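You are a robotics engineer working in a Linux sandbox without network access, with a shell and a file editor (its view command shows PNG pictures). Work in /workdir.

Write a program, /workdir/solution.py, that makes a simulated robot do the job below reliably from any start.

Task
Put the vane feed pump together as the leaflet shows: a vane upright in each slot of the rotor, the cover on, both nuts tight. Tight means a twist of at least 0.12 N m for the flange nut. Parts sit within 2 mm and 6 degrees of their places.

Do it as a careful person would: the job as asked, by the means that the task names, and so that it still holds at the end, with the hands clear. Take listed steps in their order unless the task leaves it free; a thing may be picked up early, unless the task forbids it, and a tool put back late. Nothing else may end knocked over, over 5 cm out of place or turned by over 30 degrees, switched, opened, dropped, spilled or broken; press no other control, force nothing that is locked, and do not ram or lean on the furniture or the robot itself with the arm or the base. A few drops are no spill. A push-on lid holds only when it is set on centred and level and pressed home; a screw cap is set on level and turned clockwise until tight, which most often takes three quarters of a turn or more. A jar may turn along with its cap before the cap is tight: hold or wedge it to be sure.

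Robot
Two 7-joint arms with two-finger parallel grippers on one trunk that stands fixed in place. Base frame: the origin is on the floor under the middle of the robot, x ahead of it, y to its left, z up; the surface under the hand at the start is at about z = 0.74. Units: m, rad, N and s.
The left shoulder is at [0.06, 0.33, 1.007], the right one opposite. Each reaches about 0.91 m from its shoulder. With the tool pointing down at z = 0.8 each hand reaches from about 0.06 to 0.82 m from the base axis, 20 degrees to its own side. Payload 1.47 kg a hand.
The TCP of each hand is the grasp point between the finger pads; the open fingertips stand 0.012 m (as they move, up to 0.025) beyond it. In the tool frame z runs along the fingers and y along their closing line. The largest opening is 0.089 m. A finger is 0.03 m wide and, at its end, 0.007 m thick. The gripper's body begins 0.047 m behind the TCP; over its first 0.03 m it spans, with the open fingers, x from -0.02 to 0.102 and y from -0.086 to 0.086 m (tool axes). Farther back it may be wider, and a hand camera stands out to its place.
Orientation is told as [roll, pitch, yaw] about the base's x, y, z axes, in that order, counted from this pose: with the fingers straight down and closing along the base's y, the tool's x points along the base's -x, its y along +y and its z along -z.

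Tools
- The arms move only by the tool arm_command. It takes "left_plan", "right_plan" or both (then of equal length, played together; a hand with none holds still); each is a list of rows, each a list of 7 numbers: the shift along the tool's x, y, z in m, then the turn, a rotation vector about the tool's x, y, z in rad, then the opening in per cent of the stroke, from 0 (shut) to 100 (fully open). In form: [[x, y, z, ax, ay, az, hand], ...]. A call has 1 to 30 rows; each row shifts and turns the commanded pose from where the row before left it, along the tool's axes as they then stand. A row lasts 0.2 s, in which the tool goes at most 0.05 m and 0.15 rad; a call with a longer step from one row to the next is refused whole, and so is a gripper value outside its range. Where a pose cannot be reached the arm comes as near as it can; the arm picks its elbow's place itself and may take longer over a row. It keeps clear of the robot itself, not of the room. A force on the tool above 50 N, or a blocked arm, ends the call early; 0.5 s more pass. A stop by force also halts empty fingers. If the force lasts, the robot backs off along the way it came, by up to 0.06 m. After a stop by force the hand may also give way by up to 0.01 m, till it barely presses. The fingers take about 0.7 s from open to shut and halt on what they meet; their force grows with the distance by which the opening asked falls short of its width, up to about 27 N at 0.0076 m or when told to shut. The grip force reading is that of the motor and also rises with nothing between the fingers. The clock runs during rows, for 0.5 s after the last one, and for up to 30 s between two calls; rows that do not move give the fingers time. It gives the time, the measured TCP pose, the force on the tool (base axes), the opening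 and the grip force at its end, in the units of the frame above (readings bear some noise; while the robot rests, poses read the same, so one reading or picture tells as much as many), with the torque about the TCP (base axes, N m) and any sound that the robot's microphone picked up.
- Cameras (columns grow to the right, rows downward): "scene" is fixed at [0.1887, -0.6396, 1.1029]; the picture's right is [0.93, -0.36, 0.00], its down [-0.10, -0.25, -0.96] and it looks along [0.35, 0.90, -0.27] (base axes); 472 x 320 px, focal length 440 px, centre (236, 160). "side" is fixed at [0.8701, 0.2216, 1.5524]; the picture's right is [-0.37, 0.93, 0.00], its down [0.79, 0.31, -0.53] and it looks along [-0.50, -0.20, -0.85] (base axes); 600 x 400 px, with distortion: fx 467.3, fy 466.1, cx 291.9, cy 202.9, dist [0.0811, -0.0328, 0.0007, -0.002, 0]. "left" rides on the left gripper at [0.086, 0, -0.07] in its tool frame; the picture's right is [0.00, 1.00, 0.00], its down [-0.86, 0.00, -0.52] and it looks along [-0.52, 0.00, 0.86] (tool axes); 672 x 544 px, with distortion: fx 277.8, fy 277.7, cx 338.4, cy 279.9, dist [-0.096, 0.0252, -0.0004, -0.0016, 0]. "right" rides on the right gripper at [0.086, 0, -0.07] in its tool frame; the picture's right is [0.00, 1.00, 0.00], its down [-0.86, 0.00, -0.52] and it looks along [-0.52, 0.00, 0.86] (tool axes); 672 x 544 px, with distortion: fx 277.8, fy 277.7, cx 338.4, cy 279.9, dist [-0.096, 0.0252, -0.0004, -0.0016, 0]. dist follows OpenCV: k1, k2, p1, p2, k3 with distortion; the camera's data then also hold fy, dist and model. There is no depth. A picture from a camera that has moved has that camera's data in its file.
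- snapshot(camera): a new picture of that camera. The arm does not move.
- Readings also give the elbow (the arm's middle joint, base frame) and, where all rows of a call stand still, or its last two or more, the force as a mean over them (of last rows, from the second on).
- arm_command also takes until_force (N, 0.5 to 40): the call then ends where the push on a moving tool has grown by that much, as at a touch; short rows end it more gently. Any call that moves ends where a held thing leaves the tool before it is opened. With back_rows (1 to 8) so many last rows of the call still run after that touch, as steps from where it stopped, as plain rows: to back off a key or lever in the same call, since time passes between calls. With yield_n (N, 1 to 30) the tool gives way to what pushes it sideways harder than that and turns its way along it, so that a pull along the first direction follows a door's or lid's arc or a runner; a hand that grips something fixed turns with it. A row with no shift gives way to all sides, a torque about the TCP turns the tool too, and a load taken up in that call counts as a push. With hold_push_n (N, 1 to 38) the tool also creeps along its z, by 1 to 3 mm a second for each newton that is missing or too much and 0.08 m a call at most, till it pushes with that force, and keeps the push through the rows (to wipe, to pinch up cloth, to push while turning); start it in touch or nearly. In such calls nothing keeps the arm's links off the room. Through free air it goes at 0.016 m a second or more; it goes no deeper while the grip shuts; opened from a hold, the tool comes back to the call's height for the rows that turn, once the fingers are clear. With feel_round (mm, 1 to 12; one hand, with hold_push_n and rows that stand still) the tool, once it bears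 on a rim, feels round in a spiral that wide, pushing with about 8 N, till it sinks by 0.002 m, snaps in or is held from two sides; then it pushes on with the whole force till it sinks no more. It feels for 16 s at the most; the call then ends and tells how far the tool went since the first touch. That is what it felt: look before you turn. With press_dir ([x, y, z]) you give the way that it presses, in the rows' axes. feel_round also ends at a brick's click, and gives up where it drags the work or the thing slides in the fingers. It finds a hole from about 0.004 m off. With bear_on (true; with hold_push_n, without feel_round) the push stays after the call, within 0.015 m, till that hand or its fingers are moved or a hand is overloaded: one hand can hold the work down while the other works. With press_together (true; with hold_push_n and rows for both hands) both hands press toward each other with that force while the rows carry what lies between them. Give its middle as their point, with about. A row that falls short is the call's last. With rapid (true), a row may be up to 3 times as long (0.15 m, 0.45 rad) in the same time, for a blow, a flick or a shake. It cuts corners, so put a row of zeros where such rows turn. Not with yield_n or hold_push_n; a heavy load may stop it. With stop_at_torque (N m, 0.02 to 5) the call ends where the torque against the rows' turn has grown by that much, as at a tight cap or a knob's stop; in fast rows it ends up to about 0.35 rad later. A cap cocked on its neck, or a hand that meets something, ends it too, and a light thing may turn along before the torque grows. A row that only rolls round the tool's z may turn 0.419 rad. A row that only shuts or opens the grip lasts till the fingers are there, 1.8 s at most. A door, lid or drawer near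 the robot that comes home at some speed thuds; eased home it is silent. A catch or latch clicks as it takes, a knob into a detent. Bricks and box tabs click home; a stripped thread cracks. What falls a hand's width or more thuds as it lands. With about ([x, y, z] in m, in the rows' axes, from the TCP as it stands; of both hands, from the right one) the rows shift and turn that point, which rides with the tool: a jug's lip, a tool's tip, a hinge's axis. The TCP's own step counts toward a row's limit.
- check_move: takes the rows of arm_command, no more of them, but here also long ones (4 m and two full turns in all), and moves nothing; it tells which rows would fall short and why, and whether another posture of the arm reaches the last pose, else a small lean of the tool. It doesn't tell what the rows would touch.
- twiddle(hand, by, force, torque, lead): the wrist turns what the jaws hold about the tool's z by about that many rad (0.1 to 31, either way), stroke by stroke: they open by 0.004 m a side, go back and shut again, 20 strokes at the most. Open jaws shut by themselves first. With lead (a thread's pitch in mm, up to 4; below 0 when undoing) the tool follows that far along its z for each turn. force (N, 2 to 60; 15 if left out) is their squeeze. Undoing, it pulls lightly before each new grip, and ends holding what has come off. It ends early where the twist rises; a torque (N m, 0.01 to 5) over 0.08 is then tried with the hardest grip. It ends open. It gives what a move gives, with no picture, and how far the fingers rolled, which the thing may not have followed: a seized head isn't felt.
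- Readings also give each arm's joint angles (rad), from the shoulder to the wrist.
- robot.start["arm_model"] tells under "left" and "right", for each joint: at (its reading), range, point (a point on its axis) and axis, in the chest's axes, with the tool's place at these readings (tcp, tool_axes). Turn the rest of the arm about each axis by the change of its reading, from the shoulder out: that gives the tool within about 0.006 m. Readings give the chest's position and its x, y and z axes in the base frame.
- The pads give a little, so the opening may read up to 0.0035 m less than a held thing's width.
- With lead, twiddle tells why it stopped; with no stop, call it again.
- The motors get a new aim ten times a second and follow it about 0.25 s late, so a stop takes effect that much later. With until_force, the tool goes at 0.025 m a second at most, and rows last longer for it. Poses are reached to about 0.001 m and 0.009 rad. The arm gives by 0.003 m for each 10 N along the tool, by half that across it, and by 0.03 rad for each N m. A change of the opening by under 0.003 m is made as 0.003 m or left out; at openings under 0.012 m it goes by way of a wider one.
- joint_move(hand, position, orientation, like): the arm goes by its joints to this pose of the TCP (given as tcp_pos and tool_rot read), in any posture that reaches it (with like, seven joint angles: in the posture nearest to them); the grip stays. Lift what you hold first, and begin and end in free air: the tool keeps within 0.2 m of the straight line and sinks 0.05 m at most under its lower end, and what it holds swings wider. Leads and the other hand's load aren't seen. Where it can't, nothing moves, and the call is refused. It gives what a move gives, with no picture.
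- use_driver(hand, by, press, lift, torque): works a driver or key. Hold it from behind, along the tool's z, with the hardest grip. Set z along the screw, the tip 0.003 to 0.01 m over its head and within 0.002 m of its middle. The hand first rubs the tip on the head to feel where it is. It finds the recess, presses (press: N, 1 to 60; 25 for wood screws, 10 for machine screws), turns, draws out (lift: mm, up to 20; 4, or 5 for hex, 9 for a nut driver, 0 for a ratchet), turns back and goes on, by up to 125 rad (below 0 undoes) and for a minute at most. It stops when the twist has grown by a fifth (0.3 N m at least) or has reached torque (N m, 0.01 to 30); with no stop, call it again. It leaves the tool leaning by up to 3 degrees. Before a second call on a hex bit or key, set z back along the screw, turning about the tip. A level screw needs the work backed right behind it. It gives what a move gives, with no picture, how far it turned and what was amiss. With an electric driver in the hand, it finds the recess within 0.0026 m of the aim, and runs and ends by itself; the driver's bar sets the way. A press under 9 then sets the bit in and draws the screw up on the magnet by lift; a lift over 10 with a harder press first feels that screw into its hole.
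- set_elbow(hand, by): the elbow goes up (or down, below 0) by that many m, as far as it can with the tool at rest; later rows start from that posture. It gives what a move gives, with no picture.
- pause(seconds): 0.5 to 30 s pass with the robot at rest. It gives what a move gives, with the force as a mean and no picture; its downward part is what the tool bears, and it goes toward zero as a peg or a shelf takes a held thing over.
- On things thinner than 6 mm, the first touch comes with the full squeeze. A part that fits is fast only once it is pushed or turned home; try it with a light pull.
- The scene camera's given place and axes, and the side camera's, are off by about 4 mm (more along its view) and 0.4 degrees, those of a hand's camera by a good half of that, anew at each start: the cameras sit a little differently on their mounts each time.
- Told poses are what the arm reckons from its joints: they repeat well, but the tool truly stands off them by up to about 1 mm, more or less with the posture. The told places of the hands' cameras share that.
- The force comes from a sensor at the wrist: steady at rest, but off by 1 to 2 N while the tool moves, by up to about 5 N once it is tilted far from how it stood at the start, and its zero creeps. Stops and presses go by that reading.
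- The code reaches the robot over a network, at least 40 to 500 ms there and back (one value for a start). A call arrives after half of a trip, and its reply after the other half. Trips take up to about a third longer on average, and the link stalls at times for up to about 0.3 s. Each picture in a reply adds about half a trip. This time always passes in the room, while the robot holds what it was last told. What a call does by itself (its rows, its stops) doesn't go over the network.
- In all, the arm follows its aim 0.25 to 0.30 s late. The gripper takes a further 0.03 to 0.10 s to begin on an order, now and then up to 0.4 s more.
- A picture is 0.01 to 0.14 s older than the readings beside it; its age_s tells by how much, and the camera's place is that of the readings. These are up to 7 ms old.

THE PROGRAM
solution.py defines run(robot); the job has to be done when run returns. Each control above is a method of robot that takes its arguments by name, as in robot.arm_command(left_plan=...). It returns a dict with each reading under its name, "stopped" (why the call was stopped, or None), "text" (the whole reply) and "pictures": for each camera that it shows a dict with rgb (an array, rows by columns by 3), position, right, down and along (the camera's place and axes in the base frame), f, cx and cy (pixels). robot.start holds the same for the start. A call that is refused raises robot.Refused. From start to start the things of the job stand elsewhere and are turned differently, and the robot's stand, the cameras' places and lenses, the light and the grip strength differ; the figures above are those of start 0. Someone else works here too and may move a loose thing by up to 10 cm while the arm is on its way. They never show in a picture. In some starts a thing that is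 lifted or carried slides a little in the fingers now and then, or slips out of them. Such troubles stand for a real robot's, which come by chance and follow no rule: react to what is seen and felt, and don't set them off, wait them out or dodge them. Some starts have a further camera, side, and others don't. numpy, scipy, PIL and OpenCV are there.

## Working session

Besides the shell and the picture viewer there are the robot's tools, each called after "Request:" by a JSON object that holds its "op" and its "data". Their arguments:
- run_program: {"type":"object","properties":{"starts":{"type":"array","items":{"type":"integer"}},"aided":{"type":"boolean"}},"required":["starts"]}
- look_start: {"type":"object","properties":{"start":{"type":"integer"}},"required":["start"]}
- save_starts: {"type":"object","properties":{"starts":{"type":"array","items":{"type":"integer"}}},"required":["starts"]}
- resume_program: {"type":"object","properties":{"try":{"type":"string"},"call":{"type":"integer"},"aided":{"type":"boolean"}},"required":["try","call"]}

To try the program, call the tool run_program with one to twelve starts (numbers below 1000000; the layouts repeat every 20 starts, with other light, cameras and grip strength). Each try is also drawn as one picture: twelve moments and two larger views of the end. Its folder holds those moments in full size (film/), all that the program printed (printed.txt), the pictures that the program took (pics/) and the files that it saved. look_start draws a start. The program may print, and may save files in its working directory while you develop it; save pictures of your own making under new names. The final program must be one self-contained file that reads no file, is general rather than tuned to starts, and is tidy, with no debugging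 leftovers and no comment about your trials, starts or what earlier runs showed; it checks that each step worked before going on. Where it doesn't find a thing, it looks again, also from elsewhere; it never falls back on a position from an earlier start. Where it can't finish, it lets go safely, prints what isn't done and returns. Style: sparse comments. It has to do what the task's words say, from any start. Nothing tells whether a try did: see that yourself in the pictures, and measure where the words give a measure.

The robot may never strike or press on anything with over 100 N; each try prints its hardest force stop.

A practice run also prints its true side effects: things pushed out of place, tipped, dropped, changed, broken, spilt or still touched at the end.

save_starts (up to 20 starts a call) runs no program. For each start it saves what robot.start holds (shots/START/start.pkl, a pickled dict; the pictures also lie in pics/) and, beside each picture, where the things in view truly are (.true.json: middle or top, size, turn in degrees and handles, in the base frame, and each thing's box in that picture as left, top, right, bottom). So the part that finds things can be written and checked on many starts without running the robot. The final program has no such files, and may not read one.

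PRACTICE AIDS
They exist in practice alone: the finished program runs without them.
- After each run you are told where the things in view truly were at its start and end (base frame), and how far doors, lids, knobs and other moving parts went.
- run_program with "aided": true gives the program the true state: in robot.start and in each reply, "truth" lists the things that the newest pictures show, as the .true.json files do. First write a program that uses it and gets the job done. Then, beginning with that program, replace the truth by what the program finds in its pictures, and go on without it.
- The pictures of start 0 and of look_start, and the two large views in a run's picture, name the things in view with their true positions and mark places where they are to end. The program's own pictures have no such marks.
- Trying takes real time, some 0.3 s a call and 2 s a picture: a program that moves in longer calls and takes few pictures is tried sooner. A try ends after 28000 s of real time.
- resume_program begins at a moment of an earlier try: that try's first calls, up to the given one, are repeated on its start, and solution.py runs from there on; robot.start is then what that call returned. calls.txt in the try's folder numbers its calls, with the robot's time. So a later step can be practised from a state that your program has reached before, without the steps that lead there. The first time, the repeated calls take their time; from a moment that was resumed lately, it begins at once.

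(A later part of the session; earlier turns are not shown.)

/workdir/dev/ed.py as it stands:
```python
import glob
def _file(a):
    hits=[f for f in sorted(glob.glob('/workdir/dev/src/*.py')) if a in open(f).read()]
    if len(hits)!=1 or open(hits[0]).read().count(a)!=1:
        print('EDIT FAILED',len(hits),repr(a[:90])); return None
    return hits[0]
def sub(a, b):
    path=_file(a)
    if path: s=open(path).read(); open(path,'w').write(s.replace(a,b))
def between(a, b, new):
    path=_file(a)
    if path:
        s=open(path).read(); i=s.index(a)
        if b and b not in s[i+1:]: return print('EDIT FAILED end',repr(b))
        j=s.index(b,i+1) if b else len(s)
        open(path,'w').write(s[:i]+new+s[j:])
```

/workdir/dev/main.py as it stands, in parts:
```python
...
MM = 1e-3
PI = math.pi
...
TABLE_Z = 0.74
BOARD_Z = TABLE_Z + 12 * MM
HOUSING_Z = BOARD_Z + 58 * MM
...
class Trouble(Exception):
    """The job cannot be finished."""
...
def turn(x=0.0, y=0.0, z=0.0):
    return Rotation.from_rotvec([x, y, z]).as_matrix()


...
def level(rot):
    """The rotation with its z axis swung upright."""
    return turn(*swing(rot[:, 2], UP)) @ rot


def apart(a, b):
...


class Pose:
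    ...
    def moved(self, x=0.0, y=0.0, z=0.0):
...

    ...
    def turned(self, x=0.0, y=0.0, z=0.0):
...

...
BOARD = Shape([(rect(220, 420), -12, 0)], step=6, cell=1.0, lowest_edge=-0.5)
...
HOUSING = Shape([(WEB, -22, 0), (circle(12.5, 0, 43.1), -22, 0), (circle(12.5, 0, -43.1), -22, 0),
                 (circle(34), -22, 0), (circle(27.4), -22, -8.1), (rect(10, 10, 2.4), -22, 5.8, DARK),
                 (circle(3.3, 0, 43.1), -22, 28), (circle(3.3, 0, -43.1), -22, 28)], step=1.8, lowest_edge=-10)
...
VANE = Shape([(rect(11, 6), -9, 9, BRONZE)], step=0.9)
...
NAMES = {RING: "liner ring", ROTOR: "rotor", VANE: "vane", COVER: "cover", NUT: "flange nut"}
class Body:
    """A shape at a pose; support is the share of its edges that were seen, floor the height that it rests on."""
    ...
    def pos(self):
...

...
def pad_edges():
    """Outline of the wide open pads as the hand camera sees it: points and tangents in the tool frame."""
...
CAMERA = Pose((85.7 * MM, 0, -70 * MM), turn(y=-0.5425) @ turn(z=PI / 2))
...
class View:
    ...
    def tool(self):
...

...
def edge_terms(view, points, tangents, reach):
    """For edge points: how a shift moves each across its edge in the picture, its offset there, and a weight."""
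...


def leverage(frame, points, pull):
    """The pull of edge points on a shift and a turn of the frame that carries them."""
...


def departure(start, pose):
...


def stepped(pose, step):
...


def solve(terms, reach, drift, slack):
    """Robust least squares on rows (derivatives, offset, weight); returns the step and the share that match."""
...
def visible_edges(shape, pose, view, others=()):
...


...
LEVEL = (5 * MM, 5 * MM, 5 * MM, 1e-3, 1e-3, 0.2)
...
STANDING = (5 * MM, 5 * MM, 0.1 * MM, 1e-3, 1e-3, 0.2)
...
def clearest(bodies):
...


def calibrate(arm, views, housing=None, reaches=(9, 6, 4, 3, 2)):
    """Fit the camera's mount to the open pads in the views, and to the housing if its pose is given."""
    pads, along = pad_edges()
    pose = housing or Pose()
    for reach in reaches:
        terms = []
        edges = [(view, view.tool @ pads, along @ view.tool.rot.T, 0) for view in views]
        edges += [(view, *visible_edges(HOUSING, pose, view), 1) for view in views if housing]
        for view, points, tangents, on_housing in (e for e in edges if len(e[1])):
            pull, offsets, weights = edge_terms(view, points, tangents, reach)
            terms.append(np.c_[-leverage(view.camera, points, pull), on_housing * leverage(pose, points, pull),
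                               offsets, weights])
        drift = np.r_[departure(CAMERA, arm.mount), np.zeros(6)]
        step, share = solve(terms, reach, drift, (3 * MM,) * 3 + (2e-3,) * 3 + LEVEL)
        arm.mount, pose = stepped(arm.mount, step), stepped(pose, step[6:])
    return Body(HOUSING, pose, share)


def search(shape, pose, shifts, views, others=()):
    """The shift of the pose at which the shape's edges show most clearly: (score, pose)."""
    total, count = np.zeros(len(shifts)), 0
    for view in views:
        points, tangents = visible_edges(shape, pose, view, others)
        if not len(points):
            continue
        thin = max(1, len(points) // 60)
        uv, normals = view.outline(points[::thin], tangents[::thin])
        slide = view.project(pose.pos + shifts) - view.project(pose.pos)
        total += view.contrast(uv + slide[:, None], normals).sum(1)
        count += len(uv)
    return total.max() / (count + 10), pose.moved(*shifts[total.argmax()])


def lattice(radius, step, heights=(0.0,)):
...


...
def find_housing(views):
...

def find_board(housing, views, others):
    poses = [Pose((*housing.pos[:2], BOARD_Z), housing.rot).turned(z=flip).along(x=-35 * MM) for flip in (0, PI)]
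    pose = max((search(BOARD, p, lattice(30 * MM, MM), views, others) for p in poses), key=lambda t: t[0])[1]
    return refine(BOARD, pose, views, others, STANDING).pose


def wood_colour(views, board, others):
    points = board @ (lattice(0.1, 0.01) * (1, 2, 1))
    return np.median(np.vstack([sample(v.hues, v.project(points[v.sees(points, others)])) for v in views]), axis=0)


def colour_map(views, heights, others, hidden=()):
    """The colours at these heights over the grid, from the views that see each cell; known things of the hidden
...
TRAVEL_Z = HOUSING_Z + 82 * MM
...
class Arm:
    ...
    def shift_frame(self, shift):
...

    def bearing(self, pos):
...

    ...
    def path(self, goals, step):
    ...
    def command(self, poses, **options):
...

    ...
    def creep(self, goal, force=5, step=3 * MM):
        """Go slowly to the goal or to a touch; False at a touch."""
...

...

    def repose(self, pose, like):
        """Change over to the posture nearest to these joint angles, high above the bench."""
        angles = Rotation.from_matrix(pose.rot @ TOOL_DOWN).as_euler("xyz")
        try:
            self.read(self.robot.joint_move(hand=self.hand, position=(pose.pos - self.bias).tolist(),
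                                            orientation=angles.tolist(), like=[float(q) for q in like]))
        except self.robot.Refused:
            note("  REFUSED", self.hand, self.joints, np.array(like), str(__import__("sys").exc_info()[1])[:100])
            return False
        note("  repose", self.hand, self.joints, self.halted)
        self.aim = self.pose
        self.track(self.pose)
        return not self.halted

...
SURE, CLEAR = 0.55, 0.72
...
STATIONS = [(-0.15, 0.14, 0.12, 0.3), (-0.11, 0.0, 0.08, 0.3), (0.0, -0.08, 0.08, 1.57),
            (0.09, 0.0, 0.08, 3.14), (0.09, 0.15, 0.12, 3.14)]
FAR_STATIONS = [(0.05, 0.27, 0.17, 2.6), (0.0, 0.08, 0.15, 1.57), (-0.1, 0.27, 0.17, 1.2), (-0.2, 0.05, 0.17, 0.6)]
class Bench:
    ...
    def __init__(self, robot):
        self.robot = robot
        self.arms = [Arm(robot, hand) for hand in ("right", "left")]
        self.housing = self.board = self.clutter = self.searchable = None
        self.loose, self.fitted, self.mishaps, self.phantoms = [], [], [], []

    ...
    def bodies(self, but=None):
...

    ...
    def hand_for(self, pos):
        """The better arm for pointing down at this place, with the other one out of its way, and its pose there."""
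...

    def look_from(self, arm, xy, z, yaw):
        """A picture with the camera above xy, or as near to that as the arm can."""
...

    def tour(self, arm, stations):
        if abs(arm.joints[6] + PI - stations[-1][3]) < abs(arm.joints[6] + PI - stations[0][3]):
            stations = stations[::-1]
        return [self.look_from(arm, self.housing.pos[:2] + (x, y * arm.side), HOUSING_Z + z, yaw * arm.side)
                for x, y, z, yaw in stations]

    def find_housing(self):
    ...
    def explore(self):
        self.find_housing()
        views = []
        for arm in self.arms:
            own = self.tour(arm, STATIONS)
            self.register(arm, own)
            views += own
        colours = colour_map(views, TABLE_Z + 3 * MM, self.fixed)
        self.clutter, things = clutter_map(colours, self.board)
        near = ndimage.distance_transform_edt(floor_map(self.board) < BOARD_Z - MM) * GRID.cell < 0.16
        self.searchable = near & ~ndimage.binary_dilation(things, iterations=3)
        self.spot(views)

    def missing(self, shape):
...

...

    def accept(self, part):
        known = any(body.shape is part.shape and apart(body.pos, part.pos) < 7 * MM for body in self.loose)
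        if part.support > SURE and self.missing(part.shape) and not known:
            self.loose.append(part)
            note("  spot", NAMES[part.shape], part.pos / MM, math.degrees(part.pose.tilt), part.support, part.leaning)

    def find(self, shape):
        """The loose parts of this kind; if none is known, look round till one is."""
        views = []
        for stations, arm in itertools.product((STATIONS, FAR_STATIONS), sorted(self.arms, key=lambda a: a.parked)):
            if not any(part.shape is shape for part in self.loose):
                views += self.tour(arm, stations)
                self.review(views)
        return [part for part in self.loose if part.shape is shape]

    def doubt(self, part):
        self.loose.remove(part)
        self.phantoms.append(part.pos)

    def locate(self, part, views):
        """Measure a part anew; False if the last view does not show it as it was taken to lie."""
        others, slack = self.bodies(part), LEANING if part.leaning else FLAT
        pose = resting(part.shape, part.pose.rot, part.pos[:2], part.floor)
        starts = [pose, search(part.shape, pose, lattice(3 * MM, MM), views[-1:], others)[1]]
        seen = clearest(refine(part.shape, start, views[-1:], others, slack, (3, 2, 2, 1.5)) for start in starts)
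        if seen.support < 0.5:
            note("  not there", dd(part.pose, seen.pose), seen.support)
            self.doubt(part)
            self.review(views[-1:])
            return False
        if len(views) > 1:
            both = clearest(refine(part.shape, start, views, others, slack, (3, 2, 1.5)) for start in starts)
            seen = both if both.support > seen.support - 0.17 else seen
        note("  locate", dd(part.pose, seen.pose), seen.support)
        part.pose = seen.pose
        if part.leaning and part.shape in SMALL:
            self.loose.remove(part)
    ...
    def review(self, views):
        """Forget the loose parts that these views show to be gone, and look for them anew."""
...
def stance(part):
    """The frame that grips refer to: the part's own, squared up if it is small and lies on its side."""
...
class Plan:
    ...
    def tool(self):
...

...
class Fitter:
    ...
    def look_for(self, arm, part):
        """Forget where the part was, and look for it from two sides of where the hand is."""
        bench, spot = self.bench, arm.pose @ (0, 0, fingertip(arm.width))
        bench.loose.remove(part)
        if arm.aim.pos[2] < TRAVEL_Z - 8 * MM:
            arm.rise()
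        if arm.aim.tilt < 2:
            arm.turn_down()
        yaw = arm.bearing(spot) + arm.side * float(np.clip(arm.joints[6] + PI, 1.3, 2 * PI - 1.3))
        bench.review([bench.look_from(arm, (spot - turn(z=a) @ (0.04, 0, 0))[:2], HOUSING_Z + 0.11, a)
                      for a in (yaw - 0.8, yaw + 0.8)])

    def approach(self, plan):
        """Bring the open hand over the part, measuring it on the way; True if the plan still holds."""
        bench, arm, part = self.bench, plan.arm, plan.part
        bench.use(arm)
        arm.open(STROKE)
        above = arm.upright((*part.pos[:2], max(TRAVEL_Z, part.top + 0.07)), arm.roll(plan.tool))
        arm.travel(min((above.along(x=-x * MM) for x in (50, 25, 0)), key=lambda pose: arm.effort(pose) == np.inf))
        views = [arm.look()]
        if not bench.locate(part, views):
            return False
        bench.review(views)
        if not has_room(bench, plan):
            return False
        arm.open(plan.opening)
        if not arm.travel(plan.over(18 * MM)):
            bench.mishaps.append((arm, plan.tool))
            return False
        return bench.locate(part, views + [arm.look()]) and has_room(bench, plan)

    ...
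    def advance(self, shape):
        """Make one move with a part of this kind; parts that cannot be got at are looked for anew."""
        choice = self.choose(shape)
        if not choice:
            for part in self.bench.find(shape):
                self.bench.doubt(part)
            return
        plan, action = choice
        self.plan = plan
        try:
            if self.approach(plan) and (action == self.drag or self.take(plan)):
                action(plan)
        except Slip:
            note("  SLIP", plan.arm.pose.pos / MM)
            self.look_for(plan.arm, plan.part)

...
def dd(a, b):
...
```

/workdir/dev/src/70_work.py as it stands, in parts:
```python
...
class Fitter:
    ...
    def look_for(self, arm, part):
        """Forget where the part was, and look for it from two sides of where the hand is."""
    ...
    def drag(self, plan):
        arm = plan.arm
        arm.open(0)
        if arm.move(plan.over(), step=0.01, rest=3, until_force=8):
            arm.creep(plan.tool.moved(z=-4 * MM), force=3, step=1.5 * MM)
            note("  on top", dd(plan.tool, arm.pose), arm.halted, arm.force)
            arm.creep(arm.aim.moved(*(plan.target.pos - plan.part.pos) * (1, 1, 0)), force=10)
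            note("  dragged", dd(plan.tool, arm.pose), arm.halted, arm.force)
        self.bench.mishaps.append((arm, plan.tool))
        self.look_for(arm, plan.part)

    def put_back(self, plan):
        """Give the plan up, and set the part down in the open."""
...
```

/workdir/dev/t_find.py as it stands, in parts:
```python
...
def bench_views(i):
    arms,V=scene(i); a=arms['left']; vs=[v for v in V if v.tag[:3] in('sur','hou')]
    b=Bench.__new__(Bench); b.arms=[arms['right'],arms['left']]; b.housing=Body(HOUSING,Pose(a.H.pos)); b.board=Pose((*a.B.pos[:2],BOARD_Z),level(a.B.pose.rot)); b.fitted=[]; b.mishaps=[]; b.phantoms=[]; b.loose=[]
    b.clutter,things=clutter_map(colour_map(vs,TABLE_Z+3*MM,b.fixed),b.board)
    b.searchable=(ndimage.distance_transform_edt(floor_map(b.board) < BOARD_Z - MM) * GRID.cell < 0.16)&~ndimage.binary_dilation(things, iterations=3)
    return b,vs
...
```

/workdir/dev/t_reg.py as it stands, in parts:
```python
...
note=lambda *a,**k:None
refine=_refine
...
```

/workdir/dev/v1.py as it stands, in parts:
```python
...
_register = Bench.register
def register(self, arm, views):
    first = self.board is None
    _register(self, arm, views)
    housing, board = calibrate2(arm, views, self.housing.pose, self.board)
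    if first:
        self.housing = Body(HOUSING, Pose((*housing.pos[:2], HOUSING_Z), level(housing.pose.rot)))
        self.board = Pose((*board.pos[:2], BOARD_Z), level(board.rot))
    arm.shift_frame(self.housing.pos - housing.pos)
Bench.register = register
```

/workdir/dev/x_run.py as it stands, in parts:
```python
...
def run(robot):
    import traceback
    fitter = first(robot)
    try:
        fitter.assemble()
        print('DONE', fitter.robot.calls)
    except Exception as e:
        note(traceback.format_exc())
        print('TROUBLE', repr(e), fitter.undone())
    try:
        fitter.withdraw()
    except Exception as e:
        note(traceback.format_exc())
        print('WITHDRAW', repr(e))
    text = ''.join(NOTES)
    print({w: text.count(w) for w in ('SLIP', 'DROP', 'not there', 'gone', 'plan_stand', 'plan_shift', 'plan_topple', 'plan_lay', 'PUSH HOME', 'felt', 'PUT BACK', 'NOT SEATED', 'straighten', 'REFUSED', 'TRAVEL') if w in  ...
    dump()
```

```bash
cd /workdir/dev; cat > e1.py <<'E'
from ed import *
between('def calibrate(arm, views', 'def search(', '''def calibrate(arm, views, bodies, reaches=(3, 2, 1.5)):
    """Fit the camera's mount to the open pads and to the bodies, which are measured along with it but keep their
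    heights from one another; returns the share of edges that match."""
    pads, along = pad_edges()
    slack, share = (3 * MM,) * 3 + (2e-3,) * 3 + (5 * MM,) + STANDING * len(bodies), 0.0
    for reach in reaches:
        terms = []
        for view in views:
            edges = [visible_edges(body.shape, body.pose, view, bodies[:k]) for k, body in enumerate(bodies)]
            for k, (points, tangents) in enumerate([(view.tool @ pads, along @ view.tool.rot.T)] + edges):
                if len(points):
                    pull, offsets, weights = edge_terms(view, points, tangents, reach)
                    own = [leverage(body.pose, points, pull) * (i == k) for i, body in enumerate(bodies, 1)]
                    terms.append(np.column_stack([-leverage(view.camera, points, pull), pull[:, 2] * (k > 0), *own,
                                                  offsets, weights]))
        step, share = solve(terms, reach, np.r_[departure(CAMERA, arm.mount), np.zeros(len(slack) - 6)], slack)
        arm.mount = stepped(arm.mount, step)
        for body, own in zip(bodies, step[7:].reshape(-1, 6)):
            body.pose = stepped(body.pose, own).moved(z=step[6])
    return share


''')
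between('def find_board(', 'def wood_colour', '''def find_board(housing, views):
    poses = [housing.pose.moved(z=BOARD_Z - HOUSING_Z).turned(z=flip).along(x=-35 * MM) for flip in (0, PI)]
    pose = max((search(BOARD, p, lattice(30 * MM, MM), views, [housing]) for p in poses), key=lambda t: t[0])[1]
    return refine(BOARD, pose, views, [housing], STANDING).pose


''')
between('    def register(self, arm, views):', '        colours = colour_map(views, TABLE_Z', '''    def register(self, arm, views):
        """Calibrate the arm's camera, and shift the arm's frame so that it has the housing where the bench has."""
        arm.mount = CAMERA
        calibrate(arm, views, [], (9, 6, 4, 3, 2))
        pose = search(HOUSING, self.housing.pose, lattice(8 * MM, MM, (-4 * MM, 0, 4 * MM)), views)[1]
        housing = clearest(refine(HOUSING, pose.turned(z=flip), views, (), LEVEL) for flip in (0, PI))
        if calibrate(arm, views, [housing]) < SURE:
            return False
        first = self.board is None
        board = Body(BOARD, find_board(housing, views) if first else self.board.moved(*housing.pos - self.housing.pos))
        calibrate(arm, views, [housing, board])
        if first:
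            self.housing = Body(HOUSING, Pose((*housing.pos[:2], HOUSING_Z), level(housing.pose.rot)))
            self.board = Pose((*board.pos[:2], BOARD_Z), level(board.pose.rot))
        arm.shift_frame(self.housing.pos - housing.pos)
        arm.wood = wood_colour(views, self.board, self.fixed)
        return True

    def explore(self):
        self.find_housing()
        views = []
        for arm in self.arms:
            own = self.tour(arm, STATIONS)
            if not self.register(arm, own):
                own += self.tour(arm, FAR_STATIONS)
                if self.board is None:
                    self.housing = find_housing(own)
                if not self.register(arm, own):
                    raise Trouble("the housing cannot be measured")
            views += own
''')
sub('''    def tour(self, arm, stations):''', '''    def look_at(self, arm, spot):
        """Review what lies at a spot, from two sides."""
        yaw = arm.bearing(spot) + arm.side * float(np.clip(arm.joints[6] + PI, 1.3, 2 * PI - 1.3))
        self.review([self.look_from(arm, (spot - turn(z=a) @ (0.04, 0, 0))[:2], HOUSING_Z + 0.11, a)
                     for a in (yaw - 0.8, yaw + 0.8)])

    def tour(self, arm, stations):''')
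between("        yaw = arm.bearing(spot) + arm.side * float(np.clip(arm.joints[6] + PI, 1.3, 2 * PI - 1.3))\n        bench.review", "    def approach(", "        bench.look_at(arm, spot)\n\n")
sub('self.loose, self.fitted, self.mishaps, self.phantoms = [], [], [], []', 'self.loose, self.fitted, self.hints, self.phantoms, self.mishaps = [], [], [], [], []')
between('    def accept(self, part):', '    def doubt(', '''    def accept(self, part):
        """Take a find for a loose part, or keep it as a hint if it is not sure."""
        if any(body.shape is part.shape and apart(body.pos, part.pos) < 7 * MM for body in self.loose):
            return
        if part.support > SURE and self.missing(part.shape):
            self.loose.append(part)
            self.hints = [hint for hint in self.hints if apart(hint.pos, part.pos) > 15 * MM]
            note("  spot", NAMES[part.shape], part.pos / MM, math.degrees(part.pose.tilt), part.support, part.leaning)
        elif part.support > 0.3:
            self.hints.append(part)

    def known(self, shape):
        return [part for part in self.loose if part.shape is shape]

    def follow_hints(self, shape):
        for _ in range(2):
            hints = [hint for hint in self.hints if hint.shape is shape]
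            if hints and not self.known(shape):
                spot = clearest(hints).pos
                note("  HINT", spot / MM, clearest(hints).support)
                self.look_at(self.hand_for((*spot[:2], TRAVEL_Z))[0], spot)
                self.hints = [hint for hint in self.hints if apart(hint.pos, spot) > 15 * MM]

    def find(self, shape):
        """The loose parts of this kind; if none is known, look closely at what may be one, and all round."""
        views = []
        self.follow_hints(shape)
        for stations, arm in itertools.product((STATIONS, FAR_STATIONS), sorted(self.arms, key=lambda a: a.parked)):
            if not self.known(shape):
                note("  TOUR", arm.hand)
                views += self.tour(arm, stations)
                self.review(views)
                self.follow_hints(shape)
        return self.known(shape)

''')
sub('for part in self.bench.find(shape):\n                self.bench.doubt', 'for part in self.bench.known(shape):\n                self.bench.doubt')
E
python3 e1.py; sed -i "s/vars(b).setdefault('phantoms',\s*\[\])/vars(b).setdefault('phantoms',[]); vars(b).setdefault('hints',[])/" rs.py res; sed -i "s/b.phantoms=\[\];/b.phantoms=[]; b.hints=[];/" t_find.py; sed -i "s/'plan_lay', /'plan_lay', 'plan_drag', 'NO PLAN', 'HINT', 'TOUR', /" x_run.py; python3 build.py x_log.py x_run.py; (python3 t_reg.py v0.py 0 > a.txt &); python3 t_reg.py v0.py 1 > b.txt; sleep 4; cat a.txt b.txt | sort -t_ -k2 | tr -s ' ' | grep -E '37|^\[|Error|31'; ./res 021_start2 261
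```

```text
[0.813, 0.701]
[0.816, 0.732]
015_start27 2s [545.51 -25.42] r [ 1.87 0.21 -0.55 0.01 0.07 0.1 ] -0.07 l [1.33 0.55 1.88 0.37 0.11 0.28] 0.18 | 0.79 0.75
015_start31 2s [444.97 75.63] r [-0.36 1.76 1.03 -0.13 -0.12 -0.49] -0.30 l [ 0.35 -1.21 4.15 0.33 0.34 0.03] 0.29 | 0.82 0.71
015_start32 2s [494.44 25.4 ] r [ 0.94 2.34 0.65 0.11 0.19 -0.19] -0.25 l [ 1.48 3.1 -2.15 0.01 0.03 0.18] -0.31 | 0.84 0.75
017_start35 2s [445.34 -24.37] r [ 2.39 -1.18 4.51 -0.03 0.12 0.21] -0.48 l [-1.93 -1.38 1.72 -0.05 -0.08 -0.11] 0.28 | 0.84 0.74
020_start37 2s [544.92 75.36] r [ 2.73 1.37 1.81 0.27 0.1 -0.16] -0.17 l [ 0.85 -0.93 -0.13 -0.05 -0.04 -0.09] 0.13 | 0.76 0.54
021_start37 2s [544.99 75.36] r [ 2.78 1.26 1.83 0.21 0.09 -0.11] -0.04 l [ 0.8 -0.94 -0.14 -0.05 -0.01 -0.11] 0.02 | 0.81 0.77
017_start37 2s [545.12 75.47] r [ 2.91 1.39 1.82 0.27 0.04 -0.09] 0.02 l [ 0.77 -0.92 -0.09 -0.04 -0. -0.11] 0.02 | 0.76 0.55
015_start37 3s [545.03 75.44] r [ 2.77 1.34 1.83 0.25 0.09 -0.13] -0.00 l [ 0.73 -0.9 -0.1 -0.04 -0. -0.12] 0.27 | 0.76 0.56
```

Request:
{"op": "resume_program", "data": {"try": "021_start2", "call": 261}}

```text
start 2: the program ran to its end; ended at 1346 s after 264 calls; force stops 0; side effects: none; picture: runs/022_start2/film.png
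truly, at the start (base frame, m): liner ring middle [0.562, 0.132, 0.761], turned 123.0 degrees; slotted rotor middle [0.385, 0.063, 0.761], turned -138.0 degrees; bronze vane middle [0.372, 0.111, 0.761], turned 125.0 degrees; bronze vane middle [0.394, -0.234, 0.761], turned -134.0 degrees; bronze vane middle [0.333, 0.037, 0.749], turned -95.0 degrees; bronze vane middle [0.342, -0.025, 0.749], turned -169.0 degrees; feed pump cover middle [0.528, -0.21, 0.77], turned -177.0 degrees; flange nut middle [0.356, 0.16, 0.758], turned -3.0 degrees; flange nut middle [0.477, 0.13, 0.758], turned 52.0 degrees; feed pump housing middle [0.495, -0.025, 0.795], turned -90.0 degrees; short job board middle [0.46, -0.025, 0.746], turned -90.0 degrees; brown carton left wall middle [0.46, -0.345, 0.748], turned to 2.0 degrees (shut 90.0, open 0.0); brown carton left bottom flap middle [0.375, -0.345, 0.748], turned to 0.0 degrees (shut 90.0, open 0.0); folded grey t-shirt middle [0.473, 0.351, 0.769], turned -89.0 degrees; brown carton left top flap middle [0.545, -0.345, 0.748], turned to 0.0 degrees (shut 90.0, open 0.0); brown carton middle [0.46, -0.375, 0.742], turned -90.0 degrees
truly, at the end (base frame, m): liner ring middle [0.495, -0.025, 0.811], turned 105.0 degrees; slotted rotor middle [0.497, -0.025, 0.811], turned 179.0 degrees; bronze vane middle [0.498, -0.009, 0.811], turned 89.0 degrees; bronze vane middle [0.497, -0.039, 0.811], turned -90.0 degrees; bronze vane middle [0.512, -0.025, 0.811], turned -3.0 degrees; bronze vane middle [0.484, -0.025, 0.811], turned 179.0 degrees; feed pump cover middle [0.494, -0.025, 0.83], turned -90.0 degrees; flange nut middle [0.495, -0.068, 0.828], turned 29.0 degrees; flange nut middle [0.495, 0.018, 0.828], turned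 -21.0 degrees; brown carton left bottom flap middle [0.375, -0.345, 0.748], turned to 0.0 degrees (shut 90.0, open 0.0); brown carton front bottom flap middle [0.371, -0.375, 0.742], turned to 0.0 degrees (shut 90.0, open 0.0); folded grey t-shirt middle [0.473, 0.351, 0.769], turned -89.0 degrees; brown carton left wall middle [0.46, -0.345, 0.748], turned to 2.0 degrees (shut 90.0, open 0.0); folded grey t-shirt middle [0.491, 0.356, 0.749], turned -91.0 degrees; brown carton middle [0.46, -0.375, 0.742], turned -90.0 degrees; brown carton back bottom flap middle [0.371, -0.525, 0.751], turned to 0.0 degrees (shut 90.0, open 0.0)
truly, parts that move: brown carton left wall turns from 90 (shut) to 0 (open) degrees: 2 at the start, 2 to 2 on the way, 2 at the end; brown carton left bottom flap turns from 90 (shut) to 0 (open) degrees: 0 at the start, 0 to 0 on the way, 0 at the end; brown carton left top flap turns from 90 (shut) to 0 (open) degrees: 0 at the start, 0 to 0 on the way, 0 at the end; brown carton front bottom flap turns from 90 (shut) to 0 (open) degrees: 0 at the start, 0 to 0 on the way, 0 at the end; brown carton front top flap turns from 90 (shut) to 0 (open) degrees: 0 at the start, 0 to 0 on the way, 0 at the end; brown carton back bottom flap turns from 90 (shut) to 0 (open) degrees: 0 at the start, 0 to 0 on the way, 0 at the end
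DONE 524
{'plan_stand': 1, 'plan_shift': 1, 'plan_drag': 6, 'straighten': 1, 'REFUSED': 1}
```

```bash
cd /workdir/dev; ls ../runs | tail -3; ./lg 022_start2 | head -90 | cut -c1-170
```

```text
021_start35
021_start37
022_start2
<261><261>VANE plan_drag right [505.37 -62.87 815.5] tilt 90 cost 5.28 grip 2.75 lift 0.0
[v0] locate [0.45 0.34 0.17 -1.11 0. 0.] 0.78
[v1] locate [-0.94 -0.12 -0.06 -0.02 0. 0.] 0.84
 on top [0.36 -0.55 -1.24 0. 0.11 -0.18] True [0.1 -0.1 0.8]
 dragged [13.11 7.16 -0.94 0. 0.11 -0.18] False [0.2 0.1 0.3]
<269>[v2][v3] try vane [504. -58.]
 72 [505.33 -62.82 815.51] 90 0.75
 spot vane [505.33 -62.82 815.51] 90.0 0.75 False
<275><275>VANE plan_drag left [505.33 -62.82 815.51] tilt 90 cost 6.46 grip 2.75 lift 0.0
[v4] locate [0.41 -0.14 0.83 -0.14 0. 0.] 0.74
[v5] locate [-0.3 -0.06 0.09 -0.1 0. 0.] 0.77
 on top [-0.38 -0.85 -1.18 0. -0.11 0.15] True [-0.1 1.1 0.4]
 dragged [-12.67 -8.36 -1.28 0. -0.11 0.15] False [0. 1. -0.3]
<285>[v6][v7] try vane [508. -58.]
 72 [507.64 -62.16 815.49] 90 0.85
 spot vane [507.64 -62.16 815.49] 90.0 0.85 False
<291><291>VANE plan_drag left [507.64 -62.16 815.49] tilt 90 cost 7.1 grip 2.75 lift 0.0
[v8] locate [0.42 0.28 -0.24 -0.25 -0. -0.] 0.88
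[v9] locate [-0.68 -0.06 0.05 0.09 -0. -0.] 0.87
 on top [0.45 -0.89 -0.52 0.11 -0.11 -0.27] True [0.3 1. 0.3]
 dragged [-0.6 14.41 -0.82 0.11 -0.11 -0.16] False [0.2 1. -0.2]
<299>[v10][v11] try vane [506. -62.]
 72 [507.46 -63.67 815.5] 90 0.82
 spot vane [507.46 -63.67 815.5] 90.0 0.82 False
<305><305>VANE plan_drag right [507.46 -63.67 815.5] tilt 90 cost 9.47 grip 2.75 lift 0.0
[v12] locate [0.61 -0.39 0.13 1.91 0. -0.] 0.87
[v13] locate [-0.26 -0.02 -0.23 -0.4 0. -0.] 0.92
 on top [0.08 1.07 -1.78 -0. -0.23 -0.31] True [0.2 0. 0.4]
 dragged [-14.3 1.85 -1.88 -0. -0.23 -0.31] False [0.2 0.3 -0.1]
<314>[v14][v15] try vane [508. -60.]
 72 [507.11 -63.95 815.5] 90 0.73
 spot vane [507.11 -63.95 815.5] 90.0 0.73 False
<320><320>VANE plan_shift right [507.11 -63.95 815.5] tilt 90 cost 22.68 grip 8.51 lift 0.0
[v16] locate [0.37 0.14 0.39 -1.57 -0. -0.] 0.81
<322><322>VANE plan_drag right [507.01 -63.55 815.13] tilt 90 cost 15.24 grip 2.75 lift 0.0
[v17] locate [0.07 0.06 -0.28 -0.06 0. -0.] 0.84
[v18] locate [-0.73 -0.09 -0.03 0.1 0. -0.] 0.84
 on top [-0.51 0.44 -1.24 0.17 0.29 -0.36] True [0.4 -0.2 0.6]
 dragged [-0.4 15.54 -1.34 0.29 0.29 -0.36] False [0.2 0.1 0.2]
<330>[v19][v20] try vane [506. -62.]
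 72 [507.07 -63.73 815.5] 90 0.72
 spot vane [507.07 -63.73 815.5] 90.0 0.72 False
<336><336>VANE plan_drag left [507.07 -63.73 815.5] tilt 90 cost 17.48 grip 5.75 lift 0.0
[v21] locate [0.29 -0.62 0.31 0.16 0. -0.] 0.68
 straighten left [2.91 -0.66 -2. 1.78 -0.65 1.15 0.08]
 repose left [0.51 -0.2 0. 2.21 0. 1.13 -0.35] False
[v22] locate [-0.77 0.11 -0.09 0.97 0. -0.] 0.81
 on top [0.51 -0.32 -0.59 -0. -0.11 -0.02] True [0.3 1.2 0.5]
 dragged [13.51 7.99 -0.59 -0. -0.11 -0.02] False [0.1 1.2 0.]
<347>[v23][v24] try vane [592. -60.]
 36 [591.23 -61.7 743.] 90 0.8
 spot vane [591.23 -61.7 743.] 90.0 0.8 False
<353><353>VANE plan_stand left [591.23 -61.7 743.] tilt 90 cost 1.25 grip 0 lift 0.0
[v25] locate [0.48 -0.27 0.5 -0. 0.97 0.] 0.95
[v26] locate [0.07 -0. -0.31 -0. 0.55 -0.] 0.85
<358> at part [0.3 -0.04 -0.43 -0.11 0. -0.2] False
 gripped 11.6 11.0 [0. 1.2 -0.1]
<363> REFUSED left [0.6 0.3 0.14 1.62 -0.04 1.23 0.03] [0.42 1. 0.8 2. -2.3 1.95 2.5] it found no way there; nothing moved
 repose left [0.6 0.3 0.14 1.61 -0.04 1.23 0.03] False
 repose left [0.14 0.53 1.09 2.22 -2.01 1.74 2.39] False
 set down [-0.39 -0.49 -0.33 -0.12 0. -0.01] True [0.4 4.9 -1.9] 11.2
 repose left [0.56 0.31 0.19 1.61 -0.06 1.23 0.05] False
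<377><377>VANE plan_fit left [506.34 -33.6 829.] tilt 0 cost 0.37 grip 0.0 lift 8.11
[v27] locate [0.37 0.52 -0.15 0. 0. -0.94] 0.96
[v28] locate [0.07 -0.16 -0.34 0. 0. 1.24] 0.97
<381> at part [-0.06 0.43 0.65 -0.17 -0. 0.38] False
 gripped 6.1 6.0 [0. 1.2 0.1]
<386>[v29] in hand [-0.01 -0.2 0.37 3.84 -0.56 0.15] 0.68 rather than [-0.06 -0. 0.39 0.03 -0.5 -0.04] 0.58
 seen [0.64 0.37 -0.04 -0. 0.01 -0.39] 0.66
 seen [0.13 0.19 -0.02 -0. 0. -0.52] 0.74
 down [0.04 0.87 -7.95 -0.05 0.04 -0.03] False [-0.3 1.4 1.] 6.1
 pressed -0.17 True [-0.4 1.6 0.7] 0.0
[v30] check [-0.3 -0.13 -0.01 -0.17 -0.38 0.08] 0.7 0.0
<401><401>COVER plan_fit right [527.68 -209.44 751.99] tilt 0 cost 1.36 grip 0.0 lift 0.0
[v31] locate [0.68 -0.42 -0.85 0.01 -0. -0.06] 0.87
[v32] locate [-0.1 0.17 0.38 0.01 0.01 0.04] 0.8
<407> at part [0.35 -0.43 0.07 0.25 -0.17 -0.3] False
 gripped 22.0 22.0 [0.3 -0.2 0.5]
<412>[v33] in hand [0.6 -0.02 -0.94 -0.07 0.24 0.31] 0.84
 seen [0.04 0.15 -0.01 -0.01 -0. 0.02] 0.75
 down [-0.21 -0.27 0.24 0.16 0.36 -0.46] True [0. -0.2 0.4] 22.0
 pressed 0.24 True [-0.1 -0.9 0.5] 0.0
[v34] check [-0.07 -0.22 -0.85 0.08 -0.22 0.5] 0.79 0.0
<424><424>FLANGE NUT plan_fit right [476.55 130.63 757.77] tilt 0 cost 1.34 grip 0.0 lift 0.0
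[v35] locate [-0.18 0.53 0.54 -0. 0. 0.82] 0.89
[v36] locate [0.06 -0.02 -0.32 -0. -0. -0.16] 0.78
<429> at part [-1.19 -0.13 -0.35 0.17 -0.11 -0.43] False
 gripped 14.1 14.0 [0. -0.6 0.3]
<434>[v37] in hand [0.03 -0.04 0. 0.01 -0.04 -0.06] 0.68
 down [-0.06 0.02 -7.09 0.12 -0.04 -0.36] True [-0.3 -0.2 0.9] 14.1
```

```bash
cd /workdir/dev; cat > e1.py <<'E'
from ed import *
sub('''    def repose(self, pose, like):''', '''    def rub(self, shift):
        """Go sideways by this shift while bearing on what is under the fingertips."""
        self.command(self.path([self.aim, self.aim.moved(*shift)], 2 * MM), hold_push_n=4)
        self.aim = Pose(self.pose.pos, self.aim.rot)

    def repose(self, pose, like):''')
between('''            arm.creep(plan.tool.moved(z=-4 * MM), force=3, step=1.5 * MM)''', '''        self.bench.mishaps.append((arm, plan.tool))
        self.look_for(arm, plan.part)

    def put_back''', '''            if not arm.creep(plan.tool.moved(z=-4 * MM), force=3, step=1.5 * MM):
                note("  on top", dd(plan.tool, arm.pose), arm.halted, arm.force)
                arm.rub(plan.target.pos - stance(plan.part).pos)
                note("  dragged", dd(plan.tool, arm.pose), arm.halted, arm.force)
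''')
E
python3 e1.py; grep -n "def drag" -A12 src/70_work.py; cat > x_stop.py <<'E'
_fit = Fitter.fit
def fit(self, shape):
    if shape is not VANE: raise Trouble('test ends')
    _fit(self, shape)
Fitter.fit = fit
E
./res 021_start2 261 x_stop.py
```

```text
79:    def drag(self, plan):
80-        arm = plan.arm
81-        arm.open(0)
82-        if arm.move(plan.over(), step=0.01, rest=3, until_force=8):
83-            if not arm.creep(plan.tool.moved(z=-4 * MM), force=3, step=1.5 * MM):
84-                note("  on top", dd(plan.tool, arm.pose), arm.halted, arm.force)
85-                arm.rub(plan.target.pos - stance(plan.part).pos)
86-                note("  dragged", dd(plan.tool, arm.pose), arm.halted, arm.force)
87-        self.bench.mishaps.append((arm, plan.tool))
88-        self.look_for(arm, plan.part)
89-
90-    def put_back(self, plan):
91-        """Give the plan up, and set the part down in the open."""
```

Request:
{"op": "resume_program", "data": {"try": "021_start2", "call": 261}}

```text
start 2: the program ran to its end; ended at 674 s after 81 calls; force stops 0; side effects: none; picture: runs/023_start2/film.png
truly, at the start (base frame, m): liner ring middle [0.562, 0.132, 0.761], turned 123.0 degrees; slotted rotor middle [0.385, 0.063, 0.761], turned -138.0 degrees; bronze vane middle [0.372, 0.111, 0.761], turned 125.0 degrees; bronze vane middle [0.394, -0.234, 0.761], turned -134.0 degrees; bronze vane middle [0.333, 0.037, 0.749], turned -95.0 degrees; bronze vane middle [0.342, -0.025, 0.749], turned -169.0 degrees; feed pump cover middle [0.528, -0.21, 0.77], turned -177.0 degrees; flange nut middle [0.356, 0.16, 0.758], turned -3.0 degrees; flange nut middle [0.477, 0.13, 0.758], turned 52.0 degrees; feed pump housing middle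 [0.495, -0.025, 0.795], turned -90.0 degrees; short job board middle [0.46, -0.025, 0.746], turned -90.0 degrees; brown carton left wall middle [0.46, -0.345, 0.748], turned to 2.0 degrees (shut 90.0, open 0.0); brown carton left bottom flap middle [0.375, -0.345, 0.748], turned to 0.0 degrees (shut 90.0, open 0.0); folded grey t-shirt middle [0.473, 0.351, 0.769], turned -89.0 degrees; brown carton left top flap middle [0.545, -0.345, 0.748], turned to 0.0 degrees (shut 90.0, open 0.0); brown carton middle [0.46, -0.375, 0.742], turned -90.0 degrees
truly, at the end (base frame, m): liner ring middle [0.496, -0.025, 0.811], turned 105.0 degrees; slotted rotor middle [0.497, -0.025, 0.811], turned -179.0 degrees; bronze vane middle [0.497, -0.009, 0.811], turned 90.0 degrees; bronze vane middle [0.498, -0.039, 0.811], turned -90.0 degrees; bronze vane middle [0.512, -0.025, 0.811], turned 3.0 degrees; bronze vane middle [0.484, -0.025, 0.811], turned -179.0 degrees; feed pump cover middle [0.528, -0.21, 0.77], turned -177.0 degrees; flange nut middle [0.356, 0.16, 0.758], turned -3.0 degrees; flange nut middle [0.477, 0.13, 0.758], turned 52.0 degrees; brown carton left bottom flap middle [0.375, -0.345, 0.748], turned to 0.0 degrees (shut 90.0, open 0.0); brown carton front bottom flap middle [0.371, -0.375, 0.742], turned to 0.0 degrees (shut 90.0, open 0.0); folded grey t-shirt middle [0.473, 0.351, 0.769], turned -89.0 degrees; brown carton left wall middle [0.46, -0.345, 0.748], turned to 2.0 degrees (shut 90.0, open 0.0); brown carton middle [0.46, -0.375, 0.742], turned -90.0 degrees; folded grey t-shirt middle [0.491, 0.356, 0.749], turned -91.0 degrees; brown carton back bottom flap middle [0.371, -0.525, 0.751], turned to 0.0 degrees (shut 90.0, open 0.0)
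truly, parts that move: brown carton left wall turns from 90 (shut) to 0 (open) degrees: 2 at the start, 2 to 2 on the way, 2 at the end; brown carton left bottom flap turns from 90 (shut) to 0 (open) degrees: 0 at the start, 0 to 0 on the way, 0 at the end; brown carton left top flap turns from 90 (shut) to 0 (open) degrees: 0 at the start, 0 to 0 on the way, 0 at the end; brown carton front top flap turns from 90 (shut) to 0 (open) degrees: 0 at the start, 0 to 0 on the way, 0 at the end; brown carton front bottom flap turns from 90 (shut) to 0 (open) degrees: 0 at the start, 0 to 0 on the way, 0 at the end; brown carton back bottom flap turns from 90 (shut) to 0 (open) degrees: 0 at the start, 0 to 0 on the way, 0 at the end
TROUBLE Trouble('test ends') fit a cover, fit a flange nut, fit a flange nut, tighten a flange nut, tighten a flange nut
{'plan_stand': 1, 'plan_shift': 1, 'plan_drag': 1}
```

```bash
cd /workdir/dev; ./lg 023_start2 | head -24 | cut -c1-170; ./res 021_start37 202
```

```text
<261><261>VANE plan_drag right [505.37 -62.87 815.5] tilt 90 cost 5.28 grip 2.75 lift 0.0
[v0] locate [0.32 0.3 -0.02 -0.86 -0. -0.] 0.83
[v1] locate [-1.17 -0.13 -0.02 0.12 0. 0.] 0.84
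 on top [0.28 -0.37 -0.68 0. 0.23 -0.34] True [0.2 0.1 0.7]
 dragged [12.83 6.51 2.72 0. 0.11 -0.46] False [0.5 -0.1 0.3]
<269>[v2][v3] try vane [524. -60.]
 36 [522.42 -62.51 768.51] 90 0.76
 spot vane [522.42 -62.51 768.51] 90.0 0.76 False
<275><275>VANE plan_shift right [522.42 -62.51 768.51] tilt 90 cost 6.31 grip 4.75 lift 0.0
[v4] locate [0.25 -0.08 0.51 -0. -0.9 -0.] 0.95
[v5] locate [-0.11 1.79 -0.15 -0. 0.39 0.] 0.9
<280> at part [0.99 0.17 -0.59 -0.11 0. -0.33] False
 gripped 17.7 18.0 [-0.1 -0.2 0.8]
<285> set down [1.42 1.45 0.88 -0. 0.23 0.01] True [0.2 -0.3 0.3] 17.7
<292>[v6][v7] try vane [422. -162.]
 36 [421.18 -161.14 754.91] 90 0.92
 spot vane [421.18 -161.14 754.91] 90.0 0.92 False
<296><296>VANE plan_stand right [421.18 -161.14 754.91] tilt 90 cost 0.85 grip 0 lift 0.0
[v8] locate [-0.37 -0.22 0.3 -0. 0.82 0.] 0.82
[v9] locate [0.03 -0.26 -0.15 -0. -0.36 0.] 0.84
<301> at part [-0.25 0.73 -0.67 0.11 -0.11 -0.16] False
 gripped 11.6 11.0 [0.1 -0.2 0.1]
<306> repose right [-0.18 0.6 1.4 2.41 -2.07 1.87 2.38] False
 set down [-0.74 -0.05 0.6 0.23 -0.01 -0.] True [-0.6 0.7 0.9] 11.2
```

Request:
{"op": "resume_program", "data": {"try": "021_start37", "call": 202}}

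```text
start 37: the program ran to its end; ended at 1421 s after 369 calls; force stops 0; side effects: none; picture: runs/024_start37/film.png
truly, at the start (base frame, m): liner ring middle [0.489, 0.217, 0.761], turned -136.0 degrees; slotted rotor middle [0.402, 0.234, 0.761], turned 95.0 degrees; bronze vane middle [0.631, 0.028, 0.749], turned 36.0 degrees; bronze vane middle [0.381, 0.118, 0.749], turned -121.0 degrees; bronze vane middle [0.528, -0.119, 0.761], turned 72.0 degrees; bronze vane middle [0.57, -0.131, 0.761], turned -161.0 degrees; feed pump cover middle [0.407, 0.018, 0.77], turned 65.0 degrees; flange nut middle [0.385, -0.119, 0.748], turned 76.0 degrees; flange nut middle [0.445, -0.15, 0.748], turned 88.0 degrees; brown carton left bottom flap middle [0.425, -0.245, 0.748], turned to 0.0 degrees (shut 90.0, open 0.0); brown carton left wall middle [0.51, -0.245, 0.748], turned to 2.0 degrees (shut 90.0, open 0.0); brown carton front bottom flap middle [0.421, -0.275, 0.742], turned to 0.0 degrees (shut 90.0, open 0.0); brown carton middle [0.51, -0.275, 0.742], turned -90.0 degrees; brown carton left top flap middle [0.595, -0.245, 0.748], turned to 0.0 degrees (shut 90.0, open 0.0); brown carton front top flap middle [0.599, -0.275, 0.742], turned to 0.0 degrees (shut 90.0, open 0.0); brown carton back bottom flap middle [0.421, -0.425, 0.751], turned to 0.0 degrees (shut 90.0, open 0.0)
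truly, at the end (base frame, m): liner ring middle [0.545, 0.075, 0.811], turned -171.0 degrees; slotted rotor middle [0.547, 0.075, 0.811], turned 90.0 degrees; bronze vane middle [0.561, 0.075, 0.811], turned 0.0 degrees; bronze vane middle [0.547, 0.089, 0.811], turned -89.0 degrees; bronze vane middle [0.547, 0.061, 0.811], turned 91.0 degrees; bronze vane middle [0.533, 0.075, 0.811], turned -179.0 degrees; feed pump cover middle [0.545, 0.075, 0.83], turned 89.0 degrees; flange nut middle [0.545, 0.032, 0.828], turned -58.0 degrees; flange nut middle [0.545, 0.118, 0.828], turned -106.0 degrees; brown carton back bottom flap middle [0.421, -0.425, 0.751], turned to 0.0 degrees (shut 90.0, open 0.0); brown carton front bottom flap middle [0.421, -0.275, 0.742], turned to 0.0 degrees (shut 90.0, open 0.0); brown carton left bottom flap middle [0.425, -0.245, 0.748], turned to 0.0 degrees (shut 90.0, open 0.0); folded grey t-shirt middle [0.523, 0.451, 0.769], turned -89.0 degrees; brown carton back wall middle [0.51, -0.425, 0.751], turned to 178.0 degrees (shut 90.0, open 0.0); brown carton middle [0.51, -0.275, 0.742], turned -90.0 degrees; brown carton left wall middle [0.51, -0.245, 0.748], turned to 2.0 degrees (shut 90.0, open 0.0)
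truly, parts that move: brown carton left bottom flap turns from 90 (shut) to 0 (open) degrees: 0 at the start, 0 to 0 on the way, 0 at the end; brown carton left wall turns from 90 (shut) to 0 (open) degrees: 2 at the start, 2 to 2 on the way, 2 at the end; brown carton front bottom flap turns from 90 (shut) to 0 (open) degrees: 0 at the start, 0 to 0 on the way, 0 at the end; brown carton left top flap turns from 90 (shut) to 0 (open) degrees: 0 at the start, 0 to 0 on the way, 0 at the end; brown carton front top flap turns from 90 (shut) to 0 (open) degrees: 0 at the start, 0 to 0 on the way, 0 at the end; brown carton back bottom flap turns from 90 (shut) to 0 (open) degrees: 0 at the start, 0 to 0 on the way, 0 at the end; brown carton back wall turns from 90 (shut) to 0 (open) degrees: 178 at the start, 178 to 178 on the way, 178 at the end
DONE 570
{'not there': 1, 'plan_stand': 5, 'plan_shift': 4, 'HINT': 1, 'TOUR': 1, 'PUSH HOME': 1, 'NOT SEATED': 1, 'straighten': 1}
```

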